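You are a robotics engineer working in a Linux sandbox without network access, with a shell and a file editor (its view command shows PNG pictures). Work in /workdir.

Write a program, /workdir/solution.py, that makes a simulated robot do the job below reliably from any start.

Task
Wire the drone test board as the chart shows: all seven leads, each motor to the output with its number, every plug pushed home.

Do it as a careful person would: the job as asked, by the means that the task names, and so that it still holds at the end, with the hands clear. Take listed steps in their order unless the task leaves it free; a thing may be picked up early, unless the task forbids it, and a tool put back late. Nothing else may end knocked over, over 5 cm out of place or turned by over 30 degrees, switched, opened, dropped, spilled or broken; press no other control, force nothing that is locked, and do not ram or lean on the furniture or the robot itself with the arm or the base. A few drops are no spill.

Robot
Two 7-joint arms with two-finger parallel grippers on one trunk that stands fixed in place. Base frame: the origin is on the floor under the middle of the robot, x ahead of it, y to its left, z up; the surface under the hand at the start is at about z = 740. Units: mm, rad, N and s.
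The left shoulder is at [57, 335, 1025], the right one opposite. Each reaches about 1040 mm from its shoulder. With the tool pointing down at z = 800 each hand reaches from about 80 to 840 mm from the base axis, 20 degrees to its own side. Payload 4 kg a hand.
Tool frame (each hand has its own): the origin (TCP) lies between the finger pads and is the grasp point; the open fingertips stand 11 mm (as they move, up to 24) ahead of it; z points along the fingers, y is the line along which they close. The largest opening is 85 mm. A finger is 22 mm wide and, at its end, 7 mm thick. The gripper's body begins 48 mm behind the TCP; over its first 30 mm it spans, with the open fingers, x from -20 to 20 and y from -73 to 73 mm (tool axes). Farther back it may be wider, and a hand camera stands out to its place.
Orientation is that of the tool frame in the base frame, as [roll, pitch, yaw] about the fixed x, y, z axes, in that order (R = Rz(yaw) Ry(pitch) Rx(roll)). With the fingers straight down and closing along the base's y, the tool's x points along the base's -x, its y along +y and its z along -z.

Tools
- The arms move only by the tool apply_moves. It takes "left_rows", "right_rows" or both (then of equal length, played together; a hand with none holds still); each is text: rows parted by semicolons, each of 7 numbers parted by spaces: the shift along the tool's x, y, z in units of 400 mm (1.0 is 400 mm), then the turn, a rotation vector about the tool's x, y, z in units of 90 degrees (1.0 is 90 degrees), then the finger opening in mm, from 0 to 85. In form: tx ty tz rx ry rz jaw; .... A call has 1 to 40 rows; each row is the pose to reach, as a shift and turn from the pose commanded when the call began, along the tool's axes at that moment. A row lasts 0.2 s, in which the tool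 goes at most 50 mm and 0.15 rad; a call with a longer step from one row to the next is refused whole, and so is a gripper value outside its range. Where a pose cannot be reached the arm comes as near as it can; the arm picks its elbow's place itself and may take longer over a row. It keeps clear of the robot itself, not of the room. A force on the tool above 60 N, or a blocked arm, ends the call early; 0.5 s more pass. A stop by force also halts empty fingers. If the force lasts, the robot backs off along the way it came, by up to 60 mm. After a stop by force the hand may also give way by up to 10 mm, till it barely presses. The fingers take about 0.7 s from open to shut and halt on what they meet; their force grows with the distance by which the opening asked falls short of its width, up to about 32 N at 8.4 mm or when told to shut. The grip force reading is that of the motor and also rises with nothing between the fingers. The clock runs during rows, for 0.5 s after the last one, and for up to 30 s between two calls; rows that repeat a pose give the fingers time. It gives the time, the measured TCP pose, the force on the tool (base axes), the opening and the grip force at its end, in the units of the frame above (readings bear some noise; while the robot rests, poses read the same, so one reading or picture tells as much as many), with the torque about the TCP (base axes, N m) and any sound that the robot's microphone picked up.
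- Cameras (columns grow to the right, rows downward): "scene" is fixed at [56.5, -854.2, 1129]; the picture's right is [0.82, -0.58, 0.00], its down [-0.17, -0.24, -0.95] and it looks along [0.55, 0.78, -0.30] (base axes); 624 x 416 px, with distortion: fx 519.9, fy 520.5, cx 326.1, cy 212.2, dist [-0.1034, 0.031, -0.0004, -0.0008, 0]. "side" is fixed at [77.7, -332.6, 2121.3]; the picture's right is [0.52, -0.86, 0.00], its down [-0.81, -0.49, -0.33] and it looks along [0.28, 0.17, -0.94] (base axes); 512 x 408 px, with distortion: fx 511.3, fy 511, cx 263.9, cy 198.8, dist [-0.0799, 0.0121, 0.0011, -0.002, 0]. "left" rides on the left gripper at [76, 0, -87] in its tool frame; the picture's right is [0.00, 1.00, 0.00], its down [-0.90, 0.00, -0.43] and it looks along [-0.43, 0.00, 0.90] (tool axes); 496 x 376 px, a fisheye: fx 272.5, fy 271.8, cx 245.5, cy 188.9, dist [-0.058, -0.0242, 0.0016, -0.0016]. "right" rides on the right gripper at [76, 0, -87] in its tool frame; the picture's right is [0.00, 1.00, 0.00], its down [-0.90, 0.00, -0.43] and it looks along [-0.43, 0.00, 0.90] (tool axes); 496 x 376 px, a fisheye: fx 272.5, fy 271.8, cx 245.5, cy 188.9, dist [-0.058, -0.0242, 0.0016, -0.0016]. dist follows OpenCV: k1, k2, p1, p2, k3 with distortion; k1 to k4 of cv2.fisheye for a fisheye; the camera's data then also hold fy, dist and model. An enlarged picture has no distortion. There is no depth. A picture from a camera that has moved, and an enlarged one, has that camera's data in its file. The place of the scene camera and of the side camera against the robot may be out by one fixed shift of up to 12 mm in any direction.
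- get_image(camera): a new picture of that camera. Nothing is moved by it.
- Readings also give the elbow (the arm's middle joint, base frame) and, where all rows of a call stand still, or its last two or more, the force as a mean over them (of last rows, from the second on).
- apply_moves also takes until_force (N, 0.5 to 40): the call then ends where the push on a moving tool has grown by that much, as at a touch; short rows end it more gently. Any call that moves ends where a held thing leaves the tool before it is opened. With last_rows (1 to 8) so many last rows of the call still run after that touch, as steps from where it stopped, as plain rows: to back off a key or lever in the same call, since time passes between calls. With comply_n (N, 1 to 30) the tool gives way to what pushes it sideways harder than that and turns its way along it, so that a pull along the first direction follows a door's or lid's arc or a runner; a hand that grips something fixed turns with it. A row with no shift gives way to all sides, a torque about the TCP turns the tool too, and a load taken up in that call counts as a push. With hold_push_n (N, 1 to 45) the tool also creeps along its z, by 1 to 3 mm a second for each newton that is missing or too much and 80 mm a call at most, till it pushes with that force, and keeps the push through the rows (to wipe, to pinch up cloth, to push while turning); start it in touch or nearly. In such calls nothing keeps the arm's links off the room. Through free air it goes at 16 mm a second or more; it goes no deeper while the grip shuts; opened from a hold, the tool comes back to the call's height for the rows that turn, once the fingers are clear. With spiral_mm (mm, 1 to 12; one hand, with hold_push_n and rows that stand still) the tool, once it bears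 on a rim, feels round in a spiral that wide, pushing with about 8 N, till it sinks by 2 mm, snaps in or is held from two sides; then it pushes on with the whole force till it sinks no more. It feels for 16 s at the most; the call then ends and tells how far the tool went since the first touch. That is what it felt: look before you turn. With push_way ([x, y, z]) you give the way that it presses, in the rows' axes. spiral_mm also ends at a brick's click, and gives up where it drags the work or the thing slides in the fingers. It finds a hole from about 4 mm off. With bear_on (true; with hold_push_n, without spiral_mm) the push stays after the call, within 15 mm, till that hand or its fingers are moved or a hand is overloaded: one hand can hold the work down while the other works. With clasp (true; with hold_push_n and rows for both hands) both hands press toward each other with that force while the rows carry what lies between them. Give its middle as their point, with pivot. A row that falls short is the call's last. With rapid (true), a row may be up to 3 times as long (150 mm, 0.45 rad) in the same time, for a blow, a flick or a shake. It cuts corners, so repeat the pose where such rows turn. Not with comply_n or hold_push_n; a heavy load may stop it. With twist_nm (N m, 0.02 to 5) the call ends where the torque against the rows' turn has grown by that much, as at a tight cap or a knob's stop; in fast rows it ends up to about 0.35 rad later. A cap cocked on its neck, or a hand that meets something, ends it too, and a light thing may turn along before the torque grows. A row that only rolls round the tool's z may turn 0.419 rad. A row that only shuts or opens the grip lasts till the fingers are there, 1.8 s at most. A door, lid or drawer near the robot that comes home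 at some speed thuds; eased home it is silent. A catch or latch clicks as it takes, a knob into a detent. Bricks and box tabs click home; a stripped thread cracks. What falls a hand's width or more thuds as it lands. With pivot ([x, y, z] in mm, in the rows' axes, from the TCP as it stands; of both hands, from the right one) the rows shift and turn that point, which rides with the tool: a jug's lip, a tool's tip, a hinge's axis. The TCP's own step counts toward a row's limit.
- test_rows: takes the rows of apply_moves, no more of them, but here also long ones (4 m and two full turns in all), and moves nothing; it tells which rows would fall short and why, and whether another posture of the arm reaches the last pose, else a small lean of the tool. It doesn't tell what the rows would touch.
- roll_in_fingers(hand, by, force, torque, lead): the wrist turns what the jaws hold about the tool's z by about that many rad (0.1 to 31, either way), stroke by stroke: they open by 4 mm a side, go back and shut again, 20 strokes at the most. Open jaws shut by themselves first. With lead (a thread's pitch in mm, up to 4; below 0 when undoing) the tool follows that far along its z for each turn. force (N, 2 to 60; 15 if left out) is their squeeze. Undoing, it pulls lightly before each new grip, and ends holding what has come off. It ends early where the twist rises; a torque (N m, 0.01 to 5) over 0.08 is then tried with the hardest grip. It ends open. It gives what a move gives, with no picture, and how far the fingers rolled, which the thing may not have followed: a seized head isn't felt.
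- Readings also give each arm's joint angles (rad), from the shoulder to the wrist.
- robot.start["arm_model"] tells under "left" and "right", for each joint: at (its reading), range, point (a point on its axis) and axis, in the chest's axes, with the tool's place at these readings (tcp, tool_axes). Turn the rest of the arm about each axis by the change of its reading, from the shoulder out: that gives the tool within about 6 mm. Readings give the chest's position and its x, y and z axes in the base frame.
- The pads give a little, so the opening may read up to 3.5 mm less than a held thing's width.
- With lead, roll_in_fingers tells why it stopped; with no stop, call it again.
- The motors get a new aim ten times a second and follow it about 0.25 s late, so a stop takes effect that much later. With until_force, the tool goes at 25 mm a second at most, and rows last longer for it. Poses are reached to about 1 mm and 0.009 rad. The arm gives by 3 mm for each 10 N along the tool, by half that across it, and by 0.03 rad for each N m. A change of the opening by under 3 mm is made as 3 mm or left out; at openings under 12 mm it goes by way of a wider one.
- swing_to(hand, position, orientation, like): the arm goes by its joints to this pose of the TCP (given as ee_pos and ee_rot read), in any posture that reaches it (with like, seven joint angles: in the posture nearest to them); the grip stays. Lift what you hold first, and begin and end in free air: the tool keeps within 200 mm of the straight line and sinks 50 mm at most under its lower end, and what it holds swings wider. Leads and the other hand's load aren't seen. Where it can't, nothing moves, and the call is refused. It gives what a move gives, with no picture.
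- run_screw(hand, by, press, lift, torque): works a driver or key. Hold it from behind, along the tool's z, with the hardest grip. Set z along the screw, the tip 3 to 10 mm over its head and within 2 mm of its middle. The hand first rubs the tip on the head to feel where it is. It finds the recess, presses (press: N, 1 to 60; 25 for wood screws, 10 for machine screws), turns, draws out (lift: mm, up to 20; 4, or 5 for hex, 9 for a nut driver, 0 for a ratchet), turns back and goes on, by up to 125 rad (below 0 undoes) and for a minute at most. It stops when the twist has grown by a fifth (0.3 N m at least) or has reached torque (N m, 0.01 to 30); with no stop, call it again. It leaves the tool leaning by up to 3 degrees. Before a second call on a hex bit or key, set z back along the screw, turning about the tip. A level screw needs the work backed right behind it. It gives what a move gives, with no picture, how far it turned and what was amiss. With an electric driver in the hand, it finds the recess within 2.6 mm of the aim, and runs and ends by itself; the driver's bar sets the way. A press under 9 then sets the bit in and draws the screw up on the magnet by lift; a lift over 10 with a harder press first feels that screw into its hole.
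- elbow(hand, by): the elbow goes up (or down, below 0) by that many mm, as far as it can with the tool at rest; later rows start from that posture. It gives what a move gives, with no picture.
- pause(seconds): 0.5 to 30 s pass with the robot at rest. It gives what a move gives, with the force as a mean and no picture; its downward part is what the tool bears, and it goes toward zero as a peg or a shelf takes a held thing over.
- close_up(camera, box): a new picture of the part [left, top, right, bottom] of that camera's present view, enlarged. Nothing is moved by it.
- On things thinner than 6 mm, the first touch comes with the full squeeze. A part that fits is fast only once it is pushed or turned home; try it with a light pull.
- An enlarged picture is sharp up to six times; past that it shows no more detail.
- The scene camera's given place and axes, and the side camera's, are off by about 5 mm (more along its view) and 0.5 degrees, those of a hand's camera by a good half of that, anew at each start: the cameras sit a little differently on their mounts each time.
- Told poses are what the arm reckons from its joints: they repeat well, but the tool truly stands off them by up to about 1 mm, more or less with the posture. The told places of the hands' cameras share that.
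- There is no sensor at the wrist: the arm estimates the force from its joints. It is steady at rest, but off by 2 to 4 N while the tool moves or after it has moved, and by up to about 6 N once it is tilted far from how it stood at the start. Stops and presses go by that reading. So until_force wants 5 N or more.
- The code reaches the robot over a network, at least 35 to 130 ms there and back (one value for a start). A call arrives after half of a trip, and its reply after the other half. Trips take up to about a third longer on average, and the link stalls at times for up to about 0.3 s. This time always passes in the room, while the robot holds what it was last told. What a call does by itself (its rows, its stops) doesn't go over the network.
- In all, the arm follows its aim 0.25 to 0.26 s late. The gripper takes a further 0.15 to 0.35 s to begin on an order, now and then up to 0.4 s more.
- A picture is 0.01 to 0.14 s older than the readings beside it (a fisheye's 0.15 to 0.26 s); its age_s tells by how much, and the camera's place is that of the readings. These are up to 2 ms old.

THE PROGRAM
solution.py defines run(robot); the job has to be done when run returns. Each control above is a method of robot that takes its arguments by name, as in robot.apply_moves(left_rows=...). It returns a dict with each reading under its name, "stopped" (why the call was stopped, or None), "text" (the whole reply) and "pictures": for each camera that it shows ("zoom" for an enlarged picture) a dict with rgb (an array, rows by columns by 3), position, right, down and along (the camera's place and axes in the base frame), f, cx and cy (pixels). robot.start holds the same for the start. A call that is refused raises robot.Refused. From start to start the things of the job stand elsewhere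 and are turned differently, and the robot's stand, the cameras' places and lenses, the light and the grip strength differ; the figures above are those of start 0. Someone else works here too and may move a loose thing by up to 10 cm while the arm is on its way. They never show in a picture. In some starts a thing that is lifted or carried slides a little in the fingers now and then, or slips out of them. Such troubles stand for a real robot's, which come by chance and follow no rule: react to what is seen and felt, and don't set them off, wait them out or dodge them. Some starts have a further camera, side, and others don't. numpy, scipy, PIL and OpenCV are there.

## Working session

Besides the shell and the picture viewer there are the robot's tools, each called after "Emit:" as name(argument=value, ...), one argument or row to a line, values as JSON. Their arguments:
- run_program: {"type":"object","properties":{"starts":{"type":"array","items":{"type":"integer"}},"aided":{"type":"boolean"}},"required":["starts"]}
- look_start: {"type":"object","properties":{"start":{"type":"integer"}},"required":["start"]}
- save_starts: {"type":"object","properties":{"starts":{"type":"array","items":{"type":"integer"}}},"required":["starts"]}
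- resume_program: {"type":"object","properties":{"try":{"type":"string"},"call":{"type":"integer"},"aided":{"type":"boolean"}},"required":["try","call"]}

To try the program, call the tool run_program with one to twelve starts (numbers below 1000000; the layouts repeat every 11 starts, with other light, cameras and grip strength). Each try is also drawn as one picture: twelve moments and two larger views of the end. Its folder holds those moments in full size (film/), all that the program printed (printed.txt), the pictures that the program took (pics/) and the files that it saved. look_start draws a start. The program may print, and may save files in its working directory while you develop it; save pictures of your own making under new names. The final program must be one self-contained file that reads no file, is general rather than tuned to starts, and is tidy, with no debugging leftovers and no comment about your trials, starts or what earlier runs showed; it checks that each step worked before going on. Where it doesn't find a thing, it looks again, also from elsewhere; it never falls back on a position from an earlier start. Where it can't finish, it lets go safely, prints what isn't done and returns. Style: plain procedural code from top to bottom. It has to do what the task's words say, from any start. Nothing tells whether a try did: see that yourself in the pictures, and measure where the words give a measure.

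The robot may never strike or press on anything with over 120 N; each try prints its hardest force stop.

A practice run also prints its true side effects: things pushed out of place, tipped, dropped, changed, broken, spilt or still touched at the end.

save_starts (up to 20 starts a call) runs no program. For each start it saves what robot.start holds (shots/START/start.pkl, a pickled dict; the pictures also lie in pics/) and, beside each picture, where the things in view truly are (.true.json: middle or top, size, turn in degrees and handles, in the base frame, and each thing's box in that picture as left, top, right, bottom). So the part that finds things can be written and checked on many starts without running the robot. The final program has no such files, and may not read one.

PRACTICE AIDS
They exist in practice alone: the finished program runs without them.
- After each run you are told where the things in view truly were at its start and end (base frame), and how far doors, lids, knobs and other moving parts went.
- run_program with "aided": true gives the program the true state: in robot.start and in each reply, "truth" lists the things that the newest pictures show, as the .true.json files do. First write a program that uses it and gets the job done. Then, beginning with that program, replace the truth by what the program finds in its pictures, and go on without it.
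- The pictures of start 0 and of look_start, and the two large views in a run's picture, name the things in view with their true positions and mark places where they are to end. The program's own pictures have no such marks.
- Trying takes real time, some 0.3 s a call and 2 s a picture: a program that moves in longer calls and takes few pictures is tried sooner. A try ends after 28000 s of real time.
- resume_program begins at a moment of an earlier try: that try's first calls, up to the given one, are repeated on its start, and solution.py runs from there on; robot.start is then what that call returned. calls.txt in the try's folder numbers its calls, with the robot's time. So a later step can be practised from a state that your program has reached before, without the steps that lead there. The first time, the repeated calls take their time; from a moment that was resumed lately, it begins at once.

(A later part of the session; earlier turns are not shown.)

```bash
cd /workdir; cat src/d_robot.py; sed -n 1,445p src/e_task.py
```

```text
# ---------------------------------------------------------------- the robot

HANDS = ("left", "right")
SIDE = {"left": 1, "right": -1}
OTHER = {"left": "right", "right": "left"}
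ELBOW_OUT = [-0.72, 1.0, -1.75, 1.8, -2.1, -1.6, -1.05]
CAMERA_PLACE = [76.0, 0.0, -87.0]
WRIST_TO_TCP = 309.5
ARM_REACH = 715.0


class Trouble(Exception):
    """A step did not work out."""


def read(rig, reading):
    """Keeps the newest reading, and the sounds that came with it."""
    rig.reading = reading
    rig.sounds += " ".join(line for line in reading["text"].splitlines() if line.startswith("heard"))


def tool(rig, hand):
    """The tool's pose as read, shifted so that it agrees with the told place of the hand's camera."""
    axes = Rotation.from_euler("xyz", rig.reading[hand + "_ee_rot"]).as_matrix()
    return frame(rig.offset[hand] + rig.reading[hand + "_ee_pos"], axes)


def force(rig, hand):
    return np.array(rig.reading[hand + "_force"])


def opening(rig, hand):
    return rig.reading[hand + "_gripper_width"]


def joints(rig, hand):
    return rig.reading[hand + "_joint angles"]


def shoulder(hand):
    return np.array([60.0, SIDE[hand] * 335, 1025])


def rest_pose(hand):
    return frame([505, SIDE[hand] * 310, 965], DOWN)


def within_reach(hand, pose):
    """The pose, drawn in toward the shoulder if the arm would have to stretch out fully for it."""
    arm = carry(pose, [0, 0, -WRIST_TO_TCP]) - shoulder(hand)
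    excess = np.linalg.norm(arm[:2]) - np.sqrt(max(ARM_REACH ** 2 - arm[2] ** 2, 0))
    return shifted(pose, -max(excess, 0) * unit(arm * [1, 1, 0]))


def between(a, b, share):
    spin = Rotation.from_rotvec(share * rotvec(a[:3, :3].T @ b[:3, :3])).as_matrix()
    return frame(a[:3, 3] + share * (b[:3, 3] - a[:3, 3]), a[:3, :3] @ spin)


def as_row(step, jaw):
    return " ".join(f"{v:.6f}" for v in (*step[:3, 3] / 400, *rotvec(step[:3, :3]) / (np.pi / 2), jaw))


def play(rig, starts, paths, **options):
    """One call that takes each hand through its poses, counted from its pose in `starts`."""
    rows = {hand + "_rows": "; ".join(as_row(inverse(starts[hand]) @ pose, rig.jaw[hand]) for pose in poses)
            for hand, poses in paths.items()}
    try:
        read(rig, rig.robot.apply_moves(**rows, **options))
    except rig.robot.Refused as refusal:
        raise Trouble(f"a move was refused: {refusal}")


def move(rig, goals, step=45.0, settle=1, ease=3, **options):
    """Takes hands together through their lists of poses, speeding up and slowing down over `ease` rows."""
    ways = {hand: [tool(rig, hand), *poses] for hand, poses in goals.items()}
    legs = np.max([[max(mm / step, degrees / 8, 1e-3) for mm, degrees in map(apart, way, way[1:])]
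                   for way in ways.values()], axis=0)
    marks = np.r_[0, np.cumsum(legs)]
    speeds = np.convolve(np.ones(int(np.ceil(marks[-1]))), np.ones(ease))
    places = np.interp(np.cumsum(speeds) / speeds.sum() * marks[-1], marks, np.arange(len(marks)))
    places = np.r_[places, [len(legs)] * settle]
    starts = np.minimum(places.astype(int), len(legs) - 1)
    poses = {hand: [way[0]] + [between(way[i], way[i + 1], place - i) for i, place in zip(starts, places)]
             for hand, way in ways.items()}
    first = 0
    while first < len(places):
        last, limit = first + 1, min(len(places), first + 40)
        while last < limit and all(apart(p[first], p[last + 1])[1] < 165 for p in poses.values()):
            last += 1
        play(rig, {hand: p[first] for hand, p in poses.items()},
             {hand: p[first + 1:last + 1] for hand, p in poses.items()}, **options)
        first = last
        if rig.reading["stopped"]:
            if options:
                return
            raise Trouble(rig.reading["stopped"])
    for hand, way in ways.items():
        mm, degrees = apart(tool(rig, hand), way[-1])
        if not options and (mm > 14 or degrees > 5):
            raise Trouble(f"the {hand} hand ended {mm:.0f} mm and {degrees:.0f} degrees short of its goal")


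def set_jaw(rig, hand, width):
    rig.jaw[hand] = width
    play(rig, {hand: np.eye(4)}, {hand: [np.eye(4)]})
    return opening(rig, hand)


def wait(rig, seconds):
    read(rig, rig.robot.pause(seconds=seconds))


def elbow_circle(rig, hand):
    """Where the elbow is, upward and outward, on its circle round the shoulder-wrist line, and the circle's slope."""
    along = unit(carry(tool(rig, hand), [0, 0, -WRIST_TO_TCP]) - shoulder(hand))
    up = unit(Z - along * along[2])
    return (rig.reading[hand + "_elbow"] - shoulder(hand)) @ np.c_[up, SIDE[hand] * np.cross(up, along)], up[2]


def set_elbow(rig, hand, degrees=85.0):
    """Swings the elbow out to this angle from the upright, which keeps the wrist bent in all poses of the job."""
    elbow, slope = elbow_circle(rig, hand)
    if abs(heading(elbow) - degrees) > 12:
        rise = slope * (np.linalg.norm(elbow) * np.cos(np.radians(degrees)) - elbow[0])
        with suppress(rig.robot.Refused):
            read(rig, rig.robot.elbow(hand=hand, by=float(np.clip(rise, -300, 300))))


def in_posture(rig, hand):
    """Whether an arm has its elbow out and its wrist turned over and bent downward."""
    return joints(rig, hand)[4] < -0.8 and joints(rig, hand)[5] < 0 and heading(elbow_circle(rig, hand)[0]) > 25


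def rolled(pose, degrees):
    """Two poses that lead through a roll of up to a full turn about the tool's own axis."""
    return [pose @ frame([0, 0, 0], turn(Z, share * degrees)) for share in (0.5, 1)]


def unwind(rig, hand):
    """Rolls the wrist back toward the middle of its range, from where the shortest turn to any pose is free."""
    angle = np.degrees(joints(rig, hand)[6])
    excess = angle - np.clip(angle, -110, 70)
    if abs(excess) > 5:
        move(rig, {hand: rolled(tool(rig, hand), -SIDE[hand] * excess)}, settle=0)


def look(rig, hand, around=None, size=0.0):
    """A view from a hand's camera: the whole picture, or enlarged `size` mm to all sides of a point."""
    if around is None:
        picture = rig.robot.get_image(camera=hand)["pictures"][hand]
    else:
        lens = rig.lens[hand]
        camera = tool(rig, hand) @ rig.seat[hand] @ rig.mount[hand]
        half = np.clip(size * lens["focal"][0] / np.linalg.norm(around - camera[:3, 3]), 42, 150)
        centre = np.clip(project(lens, around, camera), half, np.array(lens["rgb"].shape[1::-1]) - 1 - half)
        box = [int(v) for v in (*(centre - half), *(centre + half))]
        picture = rig.robot.close_up(camera=hand, box=box)["pictures"]["zoom"]
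    rig.offset[hand] = rig.offset[hand] + picture["position"] - carry(tool(rig, hand), CAMERA_PLACE)
    return as_view(picture, rig.mount[hand], rig.gains[hand])


def aimed_at(rig, hand, point, axes, distance):
    """The tool pose with these axes whose camera has a point a little above the middle of its picture."""
    seat = rig.seat[hand]
    return frame(point - axes @ carry(seat, distance * unit(np.array([0, -0.15, 1]))), axes)


def take_posture(rig, hand):
    """Brings an empty arm to the posture that reaches all poses of the job."""
    for x, y, z in ((450, 280, 950), (500, 330, 1000), (430, 350, 1040), (540, 300, 960), (470, 400, 980)):
        if in_posture(rig, hand):
            return
        place = [x, SIDE[hand] * y, z]
        try:
            read(rig, rig.robot.swing_to(hand=hand, position=place, orientation=[np.pi, 0, np.pi], like=ELBOW_OUT))
        except rig.robot.Refused:
            with suppress(Trouble):
                move(rig, {hand: [frame(place, DOWN)]})
    if not in_posture(rig, hand):
        raise Trouble(f"the {hand} arm found no way to its working posture")


def withdraw(rig, hand):
    """Opens a hand a little, draws it back from whatever is between its fingers and takes it to its place of rest."""
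    rig.grip[hand] = None
    if opening(rig, hand) < 34:
        set_jaw(rig, hand, 35)
    if apart(tool(rig, hand), rest_pose(hand))[0] > 10:
        back = within_reach(hand, tool(rig, hand) @ frame([0, 0, -60]))
        with suppress(Trouble):
            move(rig, {hand: [back, within_reach(hand, shifted(back, max(990 - back[2, 3], 0) * Z))]}, settle=0)
    take_posture(rig, hand)
    unwind(rig, hand)
    move(rig, {hand: [rest_pose(hand)]}, settle=0)

# ---------------------------------------------------------------- taking a lead up
# A plug is pushed in from the plugging grip: the fingers on its narrow sides, the tool leaning by LEAN
# from its axis so that the cable passes the gripper and the camera sees the pins. A lying plug can't
# be gripped so; a hanging one can. So one hand lifts the lead and the hands take turns at its hanging end.
# A hand's grip is None, "flat" (as taken from the table), "good" (the plugging grip) or "poor" (slid).

LEAN = 32.0
PLUGGING_GRIP = inverse(frame([0, 0, -19], turn(Y, -LEAN)) @ frame([0, 0, -13]))
FINGER_REACH = 23.0
STRIP_X = 445.0
STANDBY = 140.0
OVER_LEADS = 190.0
TWISTS = (-45.0, 70.0)


def on_board(rig, points):
    """Whether points lie on the board or behind it, where the chart stands."""
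    x, y, _ = np.moveaxis(carry(inverse(rig.board), points), -1, 0)
    return (x > -BOARD_HALF[0]) & (abs(y) < BOARD_HALF[1])


def above(rig, hand, place, height):
    """The upright pose over a place at this height above the table, or the nearest that the arm reaches."""
    return within_reach(hand, frame([*place[:2], rig.table + height], DOWN))


def lifted(rig, pose, height):
    """The pose straight over another, at this height above the table."""
    return shifted(pose, (rig.table + height - pose[2, 3]) * Z)


def times_near(places, place):
    return sum(np.linalg.norm(place - other) < 16 for other in places)


def lying_plugs(rig, hand, on_edge, least):
    """What may be plugs of the wanted kind on the table under a hand's camera, as (merit, place) pairs."""
    view = look(rig, hand)
    poses = [lying(rig.lead, view["pose"][:3, 3] + 80 * X, rig.table, a, on_edge) for a in range(0, 360, 12)]
    found = [(score, middle(plug))
             for score, plug in search_plug(view, rig.lead, poses, Z, 300, 0.8, cable=22, count=10)]
    note(rig, "survey", view, found=[(round(s, 2), *np.round(p[:2]).tolist()) for s, p in found if s > 0.15])
    eye = view["pose"][:3, 3]
    return [(score - 0.25 * ramp(place[0], 560, 700) - 0.1 * times_near(rig.visited, place), place)
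            for score, place in found if score > least and not any(
                on_board(rig, place + (eye - place) * height / (eye[2] - rig.table)) for height in (0, 30, 60))]


def crowding(rig, view, spot, width):
    """How much lies where the open fingers go to both sides of a spot: 0 for bare table. The board counts
    most, and so does a spot at which the fingers have missed before."""
    along, across, side = np.meshgrid(np.arange(-13, 14.0), np.arange(5, 15.0) + width / 2, (-1, 1))
    points = carry(spot, np.stack([along, side * across, 0 * along], axis=-1)).reshape(-1, 2, 3)
    bare = colour_maps(sample(view["rgb"], project(view, points)), table_tints(view["rgb"]))["table"] > 0.3
    tried = sum(np.exp(-np.sum((inverse(spot) @ grasp)[:2, 3] ** 2 / [150, 25])) for grasp in rig.missed)
    return 2 * np.mean(~bare) + 10 * np.mean(on_board(rig, points)) + tried


def examine_lying(rig, place):
    """Looks at a place from close by with the nearer hand: the plug that lies there and how to grip it, or None."""
    kind, hand = rig.lead, "left" if place[1] > rig.board[1, 3] else "right"
    rig.visited.append(place)
    rig.jaw[hand] = 35
    move(rig, {hand: [above(rig, hand, place, 225)], OTHER[hand]: [rest_pose(OTHER[hand])]}, settle=0)
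    move(rig, {hand: [above(rig, hand, place, 105)]}, settle=2)
    view = look(rig, hand, place, 60)
    fits = []
    for on_edge in (False, True):
        poses = [lying(kind, place, rig.table, a, on_edge) for a in range(0, 360, 10)]
        (score, rough), = search_plug(view, kind, poses, Z, 20, 1.6, cable=16, count=1)
        spread = [4, 1, 4, 5, 10, 5] if on_edge else [1, 4, 4, 10, 5, 5]
        for start in (spun(rough, a) for a in (-6, 0, 6) if score > 0.1):
            plug, share = fit_plug([view], kind, start, start, spread, (3, 2, 1.2, 0.6, 0.4))
            fits.append((share + 0.5 * score - 0.1 * on_edge, on_edge, plug))
    merit, on_edge, plug = max(fits, key=lambda fit: fit[0], default=(0, False, None))
    note(rig, "lying", view, kind, plug, merits=np.array([f[0] for f in fits]), edge=on_edge, band=fits and band_side(view, plug))
    if merit < 0.55 or on_board(rig, middle(plug)):
        return None
    width = PLUGS[kind]["body"][0 if on_edge else 1]
    centre = frame([*middle(plug)[:2], rig.table + 8], turn(Z, heading(plug[:3, 2]) - 180) @ DOWN)
    crowded = {(x, y): crowding(rig, view, centre @ frame([x, y, 0]), width)
               for x in range(-16, 21, 4) for y in (-4, 0, 4)}
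    x, y = min(crowded, key=lambda shift: crowded[shift] + (shift[0] / 32) ** 2 + (shift[1] / 14) ** 2)
    note(rig, "room", crowded=crowded[x, y], shift=(x, y))
    grasp = centre @ frame([x, y, 8 - FINGER_REACH - (2 if crowded[x, y] < 0.05 else 5.2)])
    if apart(within_reach(hand, grasp), grasp)[0] > 0:
        return None
    handy = kind != "red" or on_edge or band_side(view, plug) < 0
    misses = sum(apart(grasp, other)[0] < 40 for other in rig.missed)
    return SimpleNamespace(hand=hand, grasp=grasp, width=width, doubt=2 * (misses // 3) + (not handy))


def find_lead(rig):
    """A plug of the wanted kind on the table: if possible one that the fingers have not kept missing and,
    of a red lead, the end whose band suits the hand-over."""
    seen, doubtful = [], []
    for hand in HANDS:
        take_posture(rig, hand)
        set_elbow(rig, hand, 78)
    for on_edge, least in ((False, 0.2), (True, 0.2), (False, 0.08)):
        for x, y in ((505, 310), (440, 140), (600, 340), (450, 470)):
            rig.jaw.update(left=85, right=85)
            move(rig, {hand: [frame([x, SIDE[hand] * y, 965], DOWN)] for hand in HANDS})
            found = [pair for hand in HANDS for pair in lying_plugs(rig, hand, on_edge, least)]
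            for _, place in sorted(found, key=lambda pair: -pair[0]):
                if times_near(seen, place):
                    continue
                seen.append(place)
                plug = examine_lying(rig, place)
                if plug and not plug.doubt:
                    return plug
                doubtful += [(plug.doubt, place)] if plug else []
                move(rig, {hand: [above(rig, hand, tool(rig, hand)[:3, 3], 225)] for hand in HANDS}, settle=0)
        plug = doubtful and examine_lying(rig, min(doubtful, key=lambda pair: pair[0])[1])
        if plug:
            return plug
    rig.stuck += 3
    raise Trouble(f"no {rig.lead} lead is to be seen")


def pick_up(rig):
    """Finds a lead on the table and lifts it by one plug."""
    plug = find_lead(rig)
    hand, grasp = plug.hand, plug.grasp
    rig.jaw[hand] = plug.width + 12
    wrist = np.degrees(joints(rig, hand)[6])
< truncated lines 324-338 >
..., settle=0)
    bring_round(rig, hand)


def bring_round(rig, hand):
    """Turns a lifted lead where it hangs, which sheds any lead that lay across it, and carries it round the board."""
    at = tool(rig, hand)
    x, y, _ = carry(at, [-100, 0, 0])
    aside = np.clip(SIDE[hand] * (y - rig.board[1, 3]) + 100, 370, 520)
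    place = [np.clip(x, 540, 630), rig.board[1, 3] + SIDE[hand] * aside, rig.table + 350]
    if abs(wrap(heading(-at[:3, 0]) + SIDE[hand] * 45)) > 90:
        with suppress(Trouble):
            move(rig, {hand: [frame(place, at[:3, :3])]}, settle=0)
        set_elbow(rig, hand, 80)
        unwind(rig, hand)
        move(rig, {hand: [frame(place, DOWN)]}, settle=0)
        set_elbow(rig, hand, 80)
    corner = [STRIP_X + 5, SIDE[hand] * 390, rig.table + 350]
    move(rig, {hand: [within_reach(hand, frame(place, facing(hand))), frame(corner, facing(hand))]}, step=35, settle=0)


# ---------------------------------------------------------------- handing it over

def facing(hand):
    """The axes of a hanging plug that this hand can take from its own side."""
    return turn(Z, -SIDE[hand] * 90) @ DOWN


def grip_width(rig, hand):
    return PLUGS[rig.kind[hand]]["body"][1]


def on_plug(rig, hand):
    """Whether the fingers' opening is that of the plugging grip."""
    return abs(opening(rig, hand) - grip_width(rig, hand)) < 1.5


def hanging_place(rig, hand):
    """Where this hand takes the plug that hangs from the other."""
    return np.array([STRIP_X, SIDE[hand] * 30, rig.table + (90 if rig.grip[OTHER[hand]] == "flat" else 170)])


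def upturned(hand, tilt, bearing, roll):
    """A plugging grip whose plug points upward but for a tilt toward a bearing, counted from the hanging plug."""
    way = turn(Z, -SIDE[hand] * bearing) @ X
    axes = turn(np.cross(Z, way), tilt) @ turn(Z, SIDE[hand] * roll)
    return grasp_pose(plug_at(0.9 * tilt * way + (288 - tilt ** 2 / 150) * Z, axes))


def passage(rig, hand):
    """The pose through which a hand turns its plug up or down without straightening its wrist."""
    return shifted(upturned(hand, 85, 15, 100), [STRIP_X, -SIDE[hand] * 30, rig.table + 90])


def showing_pose(rig, hand, twist=0.0):
    """Where a hand holds its plug so that the lead's other plug hangs in front of the board, twisted so far."""
    place = frame(hanging_place(rig, OTHER[hand]), turn(Z, -SIDE[hand] * twist))
    if rig.grip[hand] == "flat":
        return place @ frame([0, SIDE[hand] * 100, 255], facing(hand))
    return shifted(place @ upturned(hand, 25, 28, 90), (12 + 0.2 * max(twist, 0)) * X)


def points_down(rig, hand):
    return tool(rig, hand)[2, 2] < -0.4


def grasp_pose(plug, back=0.0, lean=LEAN):
    """The tool's pose that has a plug in the plugging grip, or stands so far back from that."""
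    return plug @ frame([0, 0, -19], turn(Y, -lean)) @ frame([0, 0, -13 - back])


def approach(rig, hand, pose):
    """Turns an empty hand round the hanging plug to a pose, in stages, with its elbow set anew before each."""
    start = tool(rig, hand)
    stages = int(apart(start, pose)[1] // 32) + 1
    for stage in range(1, stages + 1):
        if joints(rig, hand)[5] > 0:
            raise Trouble(f"the {hand} wrist has turned over")
        set_elbow(rig, hand, 88)
        move(rig, {hand: [between(start, pose, stage / stages)]}, settle=2 * (stage == stages))


def hanging_spots(view, kind, expected):
    """What may be the hanging plug in a view, as (score, pose) pairs; it is looked for at several distances."""
    way = unit(view["pose"][:3, 3] - middle(expected))
    spots = []
    for nearer in (-20, 20, 60, 100):
        poses = leaning(shifted(expected, nearer * way), (0, 25, 50), (0, 60, 120))
        spots += search_plug(view, kind, poses, Z, 105 - nearer / 3, 1.0, cable=8, count=3)
    return spots


def watch_hanging(rig, hand, expected):
    """Waits till the hanging plug has stopped swinging; gives a view of it and the spots where it may be."""
    seconds = 6.0
    for _ in range(6):
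        wait(rig, seconds)
        views = []
        for _ in range(3):
            views.append(look(rig, hand, middle(expected), 100))
            time.sleep(0.2)
        spots = hanging_spots(views[0], rig.kind[hand], expected)
        _, rough = max(spots, key=lambda spot: spot[0])
        places = [middle(search_plug(view, rig.kind[hand], [rough], Z, 40, 1.4, cable=8)[0][1]) for view in views]
        swing = np.linalg.norm(np.ptp(places, axis=0))
        note(rig, "hanging", views[0], rig.kind[hand], rough, swing=swing, score=_)
        if swing < 2.5:
            return views[2], spots
        seconds = float(np.clip(3 * np.log(swing / 1.5), 2, 8))
    raise Trouble("the hanging plug does not come to rest")


def likely_places(rig, expected, sightings):
    """Where the spots of the newest (view, spots) pair cross earlier ones: the best three (place, earlier view)."""
    view, spots = sightings[-1]
    matches = []
    for earlier, earlier_spots in sightings[:-1]:
        for (score, plug), (other_score, other) in product(spots, earlier_spots):
            place, miss = crossing([earlier, view], [middle(other), middle(plug)])
            doubt = (miss / 5) ** 2 + sum(np.sum((place - middle(p)) ** 2) for p in (other, plug)) / 70 ** 2
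            if place[2] > rig.table + 60 and np.linalg.norm(place - middle(expected)) < 130:
                matches.append((score * other_score * np.exp(-doubt), place, earlier))
    best = []
    for merit, place, earlier in sorted(matches, key=lambda match: -match[0]):
        if merit > 0.005 and not times_near([pair[0] for pair in best], place):
            best.append((place, earlier))
    return best[:3]


def locate_hanging(rig, hand, expected):
    """The pose of the hanging plug from views from two sides, and these views; a third side is tried if need be."""
    kind = rig.kind[hand]
    sightings = [watch_hanging(rig, hand, expected)]
    for degrees in (28, 14):
        approach(rig, hand, grasp_pose(spun(expected, SIDE[hand] * degrees), STANDBY))
        view = look(rig, hand, middle(expected), 100)
        note(rig, "wide", view)
        sightings.append((view, hanging_spots(view, kind, expected)))
        for place, earlier in likely_places(rig, expected, sightings):
            upright, views = plug_at(place, expected[:3, :3]), [earlier, look(rig, hand, place, 45)]
            plug, share = plug_in_views(views, kind, upright, (0,))
            if share < 0.75:
                plug, share = plug_in_views(views, kind, upright, (0, 16, 32, 48, 64, 80))
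            note(rig, "second", views[1], kind, plug, share=share)
            if share > 0.5:
                band = sum(band_side(view, plug) for view in views)
                backwards = band < 0 if kind == "red" else abs(wrap(turned_away(hand, plug) + 5)) > 90
                return plug @ frame([0, 0, 0], turn(Z, 180 * backwards)), views
    raise Trouble("the hanging plug is not to be made out")


def turned_away(hand, plug):
    """By how many degrees a hanging plug is turned from facing a hand toward facing the robot."""
    return SIDE[hand] * wrap(heading(plug[:3, 1]) - heading(facing(hand)[:, 1]))


def plug_in_hand(rig, hand, view):
    """Measures anew how a hand holds its plug, which may have slid between the pads."""
    at = tool(rig, hand)
    plug, share = fit_held(view, rig.kind[hand], at @ rig.held[hand])
    note(rig, "held", view, rig.kind[hand], plug, share=share, moved=inverse(at @ rig.held[hand]) @ plug, grip=inverse(at @ PLUGGING_GRIP) @ plug)
    rig.held[hand] = inverse(at) @ plug
    slide = (inverse(PLUGGING_GRIP) @ rig.held[hand])[2, 3]
    pivot = apart(PLUGGING_GRIP, rig.held[hand])[1]
    good = on_plug(rig, hand) and share > 0.5 and -4.5 < slide < 8 and pivot < 17
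    rig.grip[hand] = "good" if good else "poor"


def check_held(rig, hand):
    plug_in_hand(rig, hand, look(rig, hand, middle(tool(rig, hand) @ rig.held[hand]), 30))


def straighten(rig, hand, plug):
    """Takes a plug that hangs askew from a bend in its cable, bends the taut cable the other way and lets go."""
    upright = turn(Z, -SIDE[hand] * 10) @ facing(hand)
    x, y, z = upright.T @ plug[:3, 2]
    ahead, aside = kink = np.degrees([np.arctan2(-x, z), np.arcsin(y)])
    over_ahead, over_aside = unit(kink) * min(12 + 0.8 * np.linalg.norm(kink), 38)
    lean = np.clip(48 + 0.6 * ahead, 28, 65)
    grasp = frame(middle(plug), upright @ turn(X, -np.clip(0.6 * aside, -25, 25)) @ turn(Y, -lean)) @ frame([0, 0, -13])
    root = frame(13 * Z - 21 * turn(Y, lean - ahead) @ Z)
    slant = max(lean - ahead - over_ahead, 18)
    axes = upright @ turn(X, 0.5 * over_aside) @ turn(Y, -np.clip(slant, 25, 60))
    way = axes @ turn(Y, slant) @ turn(X, -over_aside) @ Z
    bent = frame(middle(plug) + 251 * Z + 225 * way, axes) @ inverse(root)
    straight = frame(middle(plug) + 21 * Z, upright @ turn(Y, -min(lean - ahead, 60))) @ inverse(root)
    rig.jaw[hand] = 60
    approach(rig, hand, grasp @ frame([0, 0, -70]))
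    set_elbow(rig, hand)
    move(rig, {hand: [grasp]}, step=25)
    if set_jaw(rig, hand, 0) < 2:
        raise Trouble("the fingers missed the hanging plug")
    move(rig, {hand: [bent]}, step=20)
    move(rig, {hand: [shifted(bent, 30 * way)]}, step=2.5, until_force=5)
    move(rig, {hand: [bent, straight]}, step=20)
    set_jaw(rig, hand, 85)
    move(rig, {hand: [straight @ frame([0, 0, -100])]}, settle=0)
    set_elbow(rig, hand)


def take_hanging(rig, hand):
    """This hand takes the plug that hangs from the other hand, in the plugging grip."""
    holder = OTHER[hand]
    held_across = is_across(rig.kind[holder]) and rig.grip[holder] != "flat"
    twist = TWISTS[1] if is_across(rig.kind[hand]) else TWISTS[0] if held_across else 0
    expected = spun(plug_at(hanging_place(rig, hand), facing(hand)), SIDE[hand] * (-14, 8, -30)[rig.stuck % 3])
    rig.jaw[hand] = 85
    for _ in range(6):
        move(rig, {holder: [showing_pose(rig, holder, twist)], hand: [grasp_pose(expected, STANDBY)]}, step=35, ease=5)
        plug, views = locate_hanging(rig, hand, expected)
        away = turned_away(hand, plug)
        ahead, aside = np.degrees(np.arcsin(-plug[2, :2]))
        note(rig, "pose", away=away, ahead=ahead, aside=aside)
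        if not -35 < away < 50 and plug[2, 2] < -0.8:
            untwisted = wrap(away - twist) if rig.lead == "red" else (away - twist + 95) % 180 - 95
            wanted = np.clip(untwisted, -10, 25) - untwisted
            twist = np.clip(wanted, *TWISTS)
            if abs(wanted - twist) > 22:
                rig.stuck += 3
                raise Trouble("the hanging plug faces the wrong way")
        elif -21 < ahead < min(28, 32 - 0.4 * away) and abs(aside) < 22:
            break
        else:
            straighten(rig, hand, plug)
    else:
        raise Trouble("the hanging plug does not come to hang straight")
    rig.jaw[hand] = 60
    lean = LEAN + np.clip(ahead, -11, 22) - ahead
    approach(rig, hand, grasp_pose(plug, 55, lean))
    views.append(look(rig, hand, middle(plug), 34))
    plug, share = fit_plug(views, rig.kind[hand], plug, plug, [2, 2, 2, 2, 2, 6])
    note(rig, "closer", views[2], rig.kind[hand], plug, share=share)
    if share < 0.42:
        raise Trouble("the hanging plug's pose is not to be made out")
    move(rig, {hand: [grasp_pose(plug, 25, lean), grasp_pose(plug, 0, lean)]}, step=20)
    grip = inverse(tool(rig, hand)) @ plug
    set_jaw(rig, hand, 0)
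    if not on_plug(rig, hand):
        raise Trouble("the fingers missed the hanging plug")
    rig.held[hand] = plug_at(middle(grip) * [1, 0, 1], turn(Y, np.degrees(np.arctan2(grip[0, 2], grip[2, 2]))))
    check_held(rig, hand)
    turn_down(rig, holder)


def turn_down(rig, hand):
    """If this hand holds its plug upward, turns it down again, while the other hand follows with the other plug."""
    if not points_down(rig, hand):
        other = OTHER[hand]
        goal = side_by_side(rig, other)[0]
        move(rig, {hand: [shifted(showing_pose(rig, hand), -20 * Z)],
                   other: [shifted(between(tool(rig, other), goal, 0.5), 20 * Z)]}, settle=0)
        set_elbow(rig, hand, 82)
        move(rig, {hand: [passage(rig, hand), side_by_side(rig, hand)[0]], other: [goal, goal]}, settle=0)


def let_hang(rig, hand):
    """This hand lets its plug go, slanting down, while the other hand takes over holding the lead up.
    If that one's fingers slide onto the cable, which would then be pulled taut, both turn back."""
    holder = OTHER[hand]
    set_elbow(rig, holder, 97)
    width, midway = opening(rig, holder), passage(rig, holder)
    turning = [tool(rig, holder), shifted(between(tool(rig, holder), midway, 0.5), 20 * X), midway]
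    lowering = [tool(rig, hand)] + [frame([STRIP_X + 5, SIDE[hand] * y, rig.table + z], facing(hand) @ turn(Y, -lean))
                                    for y, z, lean in ((170, 225, 0), (150, 185, 25), (95, 205, 45))]
    move(rig, {holder: turning[1:], hand: lowering[1:3]}, settle=0)
    if opening(rig, holder) < width - 1.5:
        move(rig, {holder: turning[1::-1], hand: lowering[1::-1]})
        raise Trouble("the plug has slid in the fingers")
    move(rig, {holder: [showing_pose(rig, holder)], hand: lowering[3:]})
    set_jaw(rig, hand, 60)
    rig.grip[hand] = None
    move(rig, {hand: [lowering[-1] @ frame([0, 0, -70])]}, settle=0)


def put_down(rig, hand):
    """Lays the lead that hangs from this hand out beside the board, trailing it away from the table's edge."""
    if not points_down(rig, hand):
        move(rig, {hand: [showing_pose(rig, hand), passage(rig, hand), in_front(rig, hand)]}, step=30, settle=0)
    lane = frame([450, rig.board[1, 3] + SIDE[hand] * 370, rig.table], turn(Z, SIDE[hand] * 10))
    path = [within_reach(hand, lane @ frame([ahead, 0, height], turn(Z, 180) @ DOWN))
            for ahead, height in ((100, 340), (110, 280), (190, 230), (250, 140), (270, 45))]
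    corner = frame([STRIP_X + 40, SIDE[hand] * 300, rig.table + 345], facing(hand))
    move(rig, {hand: [corner, between(corner, path[0], 0.5), path[0]]}, step=25, ease=5)
    wait(rig, 8)
    with suppress(Trouble):
        move(rig, {hand: path[1:]}, step=20)
    withdraw(rig, hand)


# ---------------------------------------------------------------- plugging in

def over(rig, hand, socket, height):
    """The tool's pose that holds its plug straight over a socket, the tip that high above it."""
    return shifted(socket, (PLUGS[rig.kind[hand]]["nose"] + height) * Z) @ inverse(rig.held[hand])


def side_by_side(rig, hand):
    """A hand's poses from the hand-over till it stands beside the other, its plug turned as its socket."""
    swing = 0 if is_across(rig.kind[hand]) else SIDE[hand] * 90
    return [grasp_pose(frame([x, SIDE[hand] * 88, rig.table + z], turn(Z, share * swing) @ facing(hand)))
            for x, z, share in ((460, 170, 0), (475, 210, 0.5), (510, 240, 1))]


def press(rig, hand, socket):
```

```bash
cd /workdir; sed -n 535,800p src/e_task.py; cat src/z_debug.py; cat build.sh
```

```text
def plug_second(rig, hand):
    """Lifts the lead's second plug over the leads that are in place, and plugs it in."""
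    move(rig, {hand: [over(rig, hand, socket_pose(rig.board, rig.socket[hand]), 90)]}, settle=0)
    push_in(rig, hand)


def unplug(rig, hand):
    """Pulls this hand's plug out again in the plugging grip, so that the lead's other end can be taken up anew."""
    name = rig.socket[hand]
    socket = socket_pose(rig.board, name)
    rig.held[hand] = PLUGGING_GRIP
    rig.jaw[hand] = grip_width(rig, hand) + 14
    move(rig, {hand: [shifted(grasp_pose(socket, 130), 50 * Z)]}, settle=0)
    set_elbow(rig, hand, 80)
    move(rig, {hand: [grasp_pose(socket, 45), grasp_pose(socket, 15)]}, step=25)
    move(rig, {hand: [grasp_pose(socket)]}, step=8, until_force=12)
    rig.held[hand] = inverse(tool(rig, hand)) @ socket
    if set_jaw(rig, hand, 0) < 2:
        rig.seated.discard(name)
    if not on_plug(rig, hand):
        raise Trouble(f"the fingers missed the plug in {name}")
    rig.grip[hand] = "good"
    rig.seated.discard(name)
    pull_out(rig, hand)
    check_held(rig, hand)
    raise_lead(rig, hand)


def in_front(rig, hand):
    """Where a plugging grip holds a lead up in front of the board, plug down."""
    return grasp_pose(frame([STRIP_X + 20, SIDE[hand] * 40, rig.table + 330], facing(hand)))


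def raise_lead(rig, hand):
    """Lifts the lead in a plugging grip clear of the board, brings it to the front and turns the plug up."""
    at = tool(rig, hand)
    if points_down(rig, hand):
        set_elbow(rig, hand, 90)
        move(rig, {hand: [within_reach(hand, lifted(rig, at, 400)), in_front(rig, hand)]}, step=25, settle=0)
        set_elbow(rig, hand, 95)
    move(rig, {hand: [passage(rig, hand)] * int(at[2, 2] < 0.4) + [showing_pose(rig, hand)]}, step=25, settle=0)


# ---------------------------------------------------------------- the job

def balance_colours(rig):
    """Takes a strong warm cast out of each hand's pictures, so that the table top looks light blue in them."""
    move(rig, {hand: [rest_pose(hand)] for hand in HANDS})
    patch = np.mgrid[-90:151:4, -130:131:4, 0:1].reshape(3, 1, -1).T
    for hand in HANDS:
        view = look(rig, hand)
        pixels = project(view, patch + lifted(rig, tool(rig, hand), 0)[:3, 3])
        cast = max(np.percentile(tints(sample(view["rgb"], pixels))[..., 0], 20) + 0.16, 0)
        rig.gains[hand] = rig.gains[hand] * np.exp(cast / 2 * np.array([-1, 0, 1]))
        note(rig, "balance", cast=cast)


def measure_board(rig):
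    """Finds the board, and from three views of it with each hand how the hands' cameras truly sit."""
    for hand, x, y in (("right", 520, -120), ("left", 520, 100), ("right", 600, -250), ("left", 600, 250)):
        move(rig, {hand: [frame([x, y, 1010], DOWN)]})
        board = search_board(look(rig, hand), rig.table + SOCKET_HEIGHT)
        if board is not None:
            break
        move(rig, {hand: [rest_pose(hand)]})
    else:
        raise Trouble("the board is not to be seen")
    sights = []
    for hand in (hand, OTHER[hand]):
        for axes in (turn(Z, -SIDE[hand] * 70) @ DOWN, turn(Z, SIDE[hand] * 25) @ DOWN, DOWN @ turn(Y, -LEAN)):
            move(rig, {hand: [aimed_at(rig, hand, board[:3, 3], axes, 230)]}, settle=3)
            view = look(rig, hand)
            rough = search_board(view, board[2, 3])
            if rough is not None:
                seen, share = board_in_view(view, rough, SOCKETS, np.array([8, 8, 8, 1, 1, 3]), (4, 3, 2, 1.2, 1))
                note(rig, "sight", share=share)
                if share > 0.55:
                    sights.append((hand, view["told"], seen))
        move(rig, {hand: [rest_pose(hand)]})
    if len(sights) < 3:
        raise Trouble("the board's sockets are not to be made out")
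    rig.board, rig.mount = solve_mounts(sights, board)
    rig.table = rig.board[2, 3] - SOCKET_HEIGHT
    note(rig, "board", board=rig.board, left=rig.mount["left"], right=rig.mount["right"])


def holders(rig):
    """The hands that still hold something; a grip whose opening has changed counts as poor."""
    for hand in HANDS:
        if rig.grip[hand] and opening(rig, hand) < 2:
            rig.grip[hand] = None
        elif rig.grip[hand] == "good" and not on_plug(rig, hand):
            rig.grip[hand] = "poor"
    return [hand for hand in HANDS if rig.grip[hand]]


def regroup(rig, pair):
    """After a mishap, brings the hands to where the next step can begin; if stuck, puts the lead down."""
    wait(rig, 1)
    holding = holders(rig)
    for hand in HANDS:
        if hand not in holding:
            withdraw(rig, hand)
    if len(holding) == 2:
        for hand in HANDS:
            turn_down(rig, hand)
        if tool(rig, holding[0])[0, 3] > 490 and tool(rig, holding[1])[0, 3] > 490:
            move(rig, {hand: [lifted(rig, tool(rig, hand), 275), *side_by_side(rig, hand)[::-1]] for hand in HANDS},
                 step=30)
        if rig.stuck >= 3:
            let_hang(rig, min(holding, key=lambda hand: rig.grip[hand] == "good"))
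            regroup(rig, pair)
    elif holding and rig.seated & set(pair):
        hand, = holding
        move(rig, {hand: [shifted(tool(rig, hand), 30 * Z)]}, step=10)
        if rig.stuck >= 2 or rig.grip[hand] != "good":
            withdraw(rig, hand)
    elif holding:
        hand, = holding
        at = tool(rig, hand)
        if apart(at, showing_pose(rig, hand))[0] > 150 and rig.grip[hand] == "flat":
            move(rig, {hand: [within_reach(hand, lifted(rig, at, 350))]}, step=25, settle=0)
            bring_round(rig, hand)
        elif rig.grip[hand] != "flat":
            raise_lead(rig, hand)
        if rig.stuck >= 3:
            put_down(rig, hand)
            rig.stuck = 0


def next_step(rig, pair):
    """Does what comes next for a lead, by what the hands hold and what is plugged in."""
    holding = holders(rig)
    done = [hand for hand in HANDS if rig.socket[hand] in rig.seated]
    unfit = [hand for hand in holding if rig.grip[hand] != "good"]
    if done and unfit:
        raise Trouble("the plug has slid in the fingers")
    if done and holding:
        plug_second(rig, holding[0])
    elif done:
        unplug(rig, done[0])
    elif not holding:
        pick_up(rig)
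    elif len(holding) == 1:
        take_hanging(rig, OTHER[holding[0]])
    elif unfit:
        let_hang(rig, min(unfit, key=lambda hand: (opening(rig, hand) > 7, rig.grip[hand] != "flat")))
    else:
        plug_first(rig, next(hand for hand in HANDS if rig.socket[hand] == pair[0]))


def wire_lead(rig, pair):
    """Works at one connection till both plugs are home, or till too much has gone wrong. `rig.stuck` grows with
    each mishap that changes nothing; from 3 on, the lead is put down and taken up afresh."""
    second = "left" if SOCKETS[pair[1]][2] >= 0 else "right"
    rig.socket = {OTHER[second]: pair[0], second: pair[1]}
    rig.kind = {hand: SOCKETS[name][0] for hand, name in rig.socket.items()}
    rig.lead, rig.stuck, rig.visited, rig.missed = SOCKETS[pair[0]][0], 0, [], []
    mishaps, troubled = 0, False
    while mishaps < 14 and rig.stuck < 8 and pair in unfinished(rig):
        state = None
        try:
            if troubled:
                regroup(rig, pair)
            troubled, state = False, (holders(rig), len(rig.seated))
            next_step(rig, pair)
            rig.stuck = 0
        except (Trouble, ValueError) as trouble:
            print(f"{pair[0]} to {pair[1]}: {str(trouble).split(';')[0]}")
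            note(rig, "TROUBLE " + str(trouble), grip=rig.grip, stuck=rig.stuck)
            mishaps, troubled = mishaps + 1, True
            rig.stuck = rig.stuck + 1 if state in (None, (holders(rig), len(rig.seated))) else 0
    if troubled:
        let_go(rig, pair)


def let_go(rig, pair):
    """Puts down whatever the hands hold and takes them clear."""
    rig.stuck = 3
    for _ in range(2):
        try:
            return regroup(rig, pair)
        except Trouble as trouble:
            print(f"while letting go: {trouble}")
    for hand in holders(rig):
        with suppress(Trouble):
            at = tool(rig, hand)
            aside = frame([600, rig.board[1, 3] + SIDE[hand] * 370, at[2, 3]], at[:3, :3])
            move(rig, {hand: [aside, lifted(rig, aside, 90)]}, step=20, until_force=10)
        with suppress(Trouble):
            withdraw(rig, hand)


def shown_home(rig, hand, name):
    """The share of a plug's outline that a hand's camera sees where it lies when the plug is home in this socket."""
    socket = socket_pose(rig.board, name)
    view = look(rig, hand, middle(socket), 40)
    _, share = fit_plug([view], SOCKETS[name][0], socket, socket, [0.7, 0.7, 0.5, 1, 1, 1], (1.5, 1, 0.8))
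    note(rig, "inspect", view, SOCKETS[name][0], _, name=name, share=share)
    return share


def check_plugs(rig):
    """Looks from several sides at the plugs that went home. Those that show from none count as out again."""
    shares = {name: [] for name in rig.seated}
    for hand in HANDS:
        own_half = carry(rig.board, [0, SIDE[hand] * 60, 20])
        for axes in (DOWN @ turn(Y, -LEAN), facing(hand) @ turn(Y, -15), DOWN):
            with suppress(Trouble):
                move(rig, {hand: [aimed_at(rig, hand, own_half, axes, 330)]}, settle=3)
                for name in shares:
                    if SIDE[hand] * SOCKETS[name][2] >= 0:
                        shares[name].append(shown_home(rig, hand, name))
        with suppress(Trouble):
            withdraw(rig, hand)
    for name, seen in shares.items():
        if len(seen) > 1 and max(seen) < 0.33:
            print(f"the plug in {name} has come out")
            rig.seated.discard(name)


def unfinished(rig):
    return [pair for pair in CHART if not rig.seated >= set(pair)]


def start_up(robot):
    """What the program knows as it goes: the newest reading, the board and its filled sockets, and for each hand
    the opening asked, its grip, the held plug's pose in it and the data of its camera."""
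    rig = SimpleNamespace(
        robot=robot, reading=robot.start, sounds="", table=740.0, board=None, seated=set(), redone=[],
        jaw=dict.fromkeys(HANDS, 85), grip=dict.fromkeys(HANDS), held=dict.fromkeys(HANDS),
        offset=dict.fromkeys(HANDS, np.zeros(3)), mount=dict.fromkeys(HANDS, np.eye(4)),
        gains=dict.fromkeys(HANDS, np.ones(3)), lens={}, seat={})
    for hand in HANDS:
        rig.lens[hand] = look(rig, hand)
        rig.seat[hand] = inverse(tool(rig, hand)) @ rig.lens[hand]["told"]
    return rig


def run(robot):
    rig = start_up(robot)
    for _ in range(3):
        try:
            for hand in HANDS:
                take_posture(rig, hand)
            balance_colours(rig)
            measure_board(rig)
            break
        except Trouble as trouble:
            print(trouble)
    failures = dict.fromkeys(CHART, 0)
    for _ in range(2 * len(CHART) if rig.board is not None else 0):
        pair = min(unfinished(rig), key=failures.get, default=None)
        if pair is None or failures[pair] > 1:
            break
        wire_lead(rig, pair)
        failures[pair] += pair in unfinished(rig)
        if "pop" in rig.sounds or not unfinished(rig):
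            rig.sounds = ""
            check_plugs(rig)
    missing = [f"{a} to {b}" for a, b in unfinished(rig)]
    print("Not done: " + ", ".join(missing) if missing else "All seven leads are plugged in.")

# ======== development hooks
import pickle, traceback
np.set_printoptions(precision=2, suppress=True, linewidth=200)
LOG = open("log.txt", "w", buffering=1); NOTE = [0]; CALLS = [0]; TRUTH = [[]]
def log(*a): print(*a, file=LOG)
def fmt(v):
    if isinstance(v, np.ndarray) and v.shape == (4, 4): return str(np.round(np.r_[v[:3, 3], np.degrees(rotvec(v[:3, :3]))], 1))
    return str(np.round(v, 2)) if isinstance(v, (float, np.floating, np.ndarray)) else str(v)
def note(rig, what, view=None, kind=None, pose=None, **kw):
    s = "t=%.1f c=%d %s " % (rig.reading["t"], CALLS[0], what)
    if view is not None:
        NOTE[0] += 1; name = "n%03d_%s" % (NOTE[0], what); s = name[:4] + " " + s + str(kind) + " "
        im = view["rgb"].astype(np.uint8)
        pickle.dump(dict(view=dict(view, rgb=cv2.imencode(".png", im)[1]), kind=kind, pose=pose, kw=kw, board=rig.board, seat=rig.seat, table=getattr(rig, "table", 740)), open(name + ".pkl", "wb"))
        if pose is not None and kind in PLUGS:
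            s += "at %s axis %s yaw %.0f " % (np.round(middle(pose), 1), pose[:3, 2], heading(pose[:3, 1]) - 90)
            T = [t for t in TRUTH[0] if "plug" in t["name"] and np.linalg.norm(t["centre"] - middle(pose)) < 14]
            if T: s += "TRUE %s tilt %s/%.0f " % (np.round(carry(inverse(pose), T[0]["centre"]) + [0, 0, 13], 1), T[0].get("tilt"), np.degrees(np.arccos(abs(pose[2, 2]))))
    log(s + " ".join("%s=%s" % (k, fmt(v)) for k, v in kw.items()))
def dbg_swivel(r, h):
    R = Rotation.from_euler("xyz", r[h + "_ee_rot"]).as_matrix(); s = np.array([60, SIDE[h] * 335, 1025.]); n = unit(np.array(r[h + "_ee_pos"]) - 309.5 * R[:, 2] - s)
    up = unit(Z - n * n[2]); e = np.array(r[h + "_elbow"]) - s
    return np.degrees(np.arctan2(e @ np.cross(up, n) * SIDE[h], e @ up))
FAULT = globals().get("FAULT", [])
class Spy:
    def __init__(s, robot): s.robot = robot; s.start = robot.start; s.Refused = robot.Refused
    def __getattr__(s, name):
        def call(**kw):
            if name == "apply_moves" and FAULT:
                hit = FAULT[0](kw)
                if hit:
                    h, k = hit; F = FAULT.pop(); log("INJECT", h, k)
                    for g in HANDS:
                        if g + "_rows" in kw:
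                            rows = kw[g + "_rows"].split(";")[:k + 3]
                            if g == h: rows = rows[:k] + [" ".join(r.split()[:6] + ["40"]) for r in rows[k:]]
                            kw[g + "_rows"] = ";".join(rows)
                    call(**kw); call(**{h + "_rows": "0 0 0 0 0 0 40"}); r = dict(call(**{h + "_rows": "0 0 0 0 0 0 0"})); r["stopped"] = "injected: the held thing left the tool"
                    FAULT.append(F); return r
            CALLS[0] += 1
            if CALLS[0] > 1300: raise RuntimeError("call cap")
            try: r = getattr(s.robot, name)(**kw)
            except s.Refused as e: log("  refused", name, e); raise
            if r.get("truth"): TRUTH[0] = r["truth"]
            if "left_ee_pos" in r:
                hs = [h for h in HANDS if h + "_rows" in kw or kw.get("hand") == h]
                o = {k: v for k, v in kw.items() if "rows" not in k and k not in ("push_way", "like", "orientation")}
                log("  c%d t=%.1f %s %s" % (CALLS[0], r["t"], name[:5], o or ""), " | ".join("%s %s q=%s sw=%.0f F=%s w=%.1f" % (h[0], np.round(r[h + "_ee_pos"], 1), np.round(r[h + "_joint angles"][3:], 1), dbg_swivel(r, h), r[h + "_force"], r[h + "_gripper_width"]) for h in hs))
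                for l in r["text"].split("\n"):
                    if l and not l.startswith(("t:", "left_", "right_", "chest", "left joints allow", "right joints allow", "truth")): log("     >>", l[:200])
            return r
        return call
real_run = run
def run(robot):
    t0 = time.time()
    try: real_run(Spy(robot))
    except Exception as e: log(traceback.format_exc()); print("FAILED", repr(e))
    log("real %.0f s" % (time.time() - t0))
#!/bin/sh
cd /workdir; cat src/[a-e]_*.py "$@" src/z_debug.py > solution.py; python3 -c "import ast;ast.parse(open('/workdir/solution.py').read())"
```

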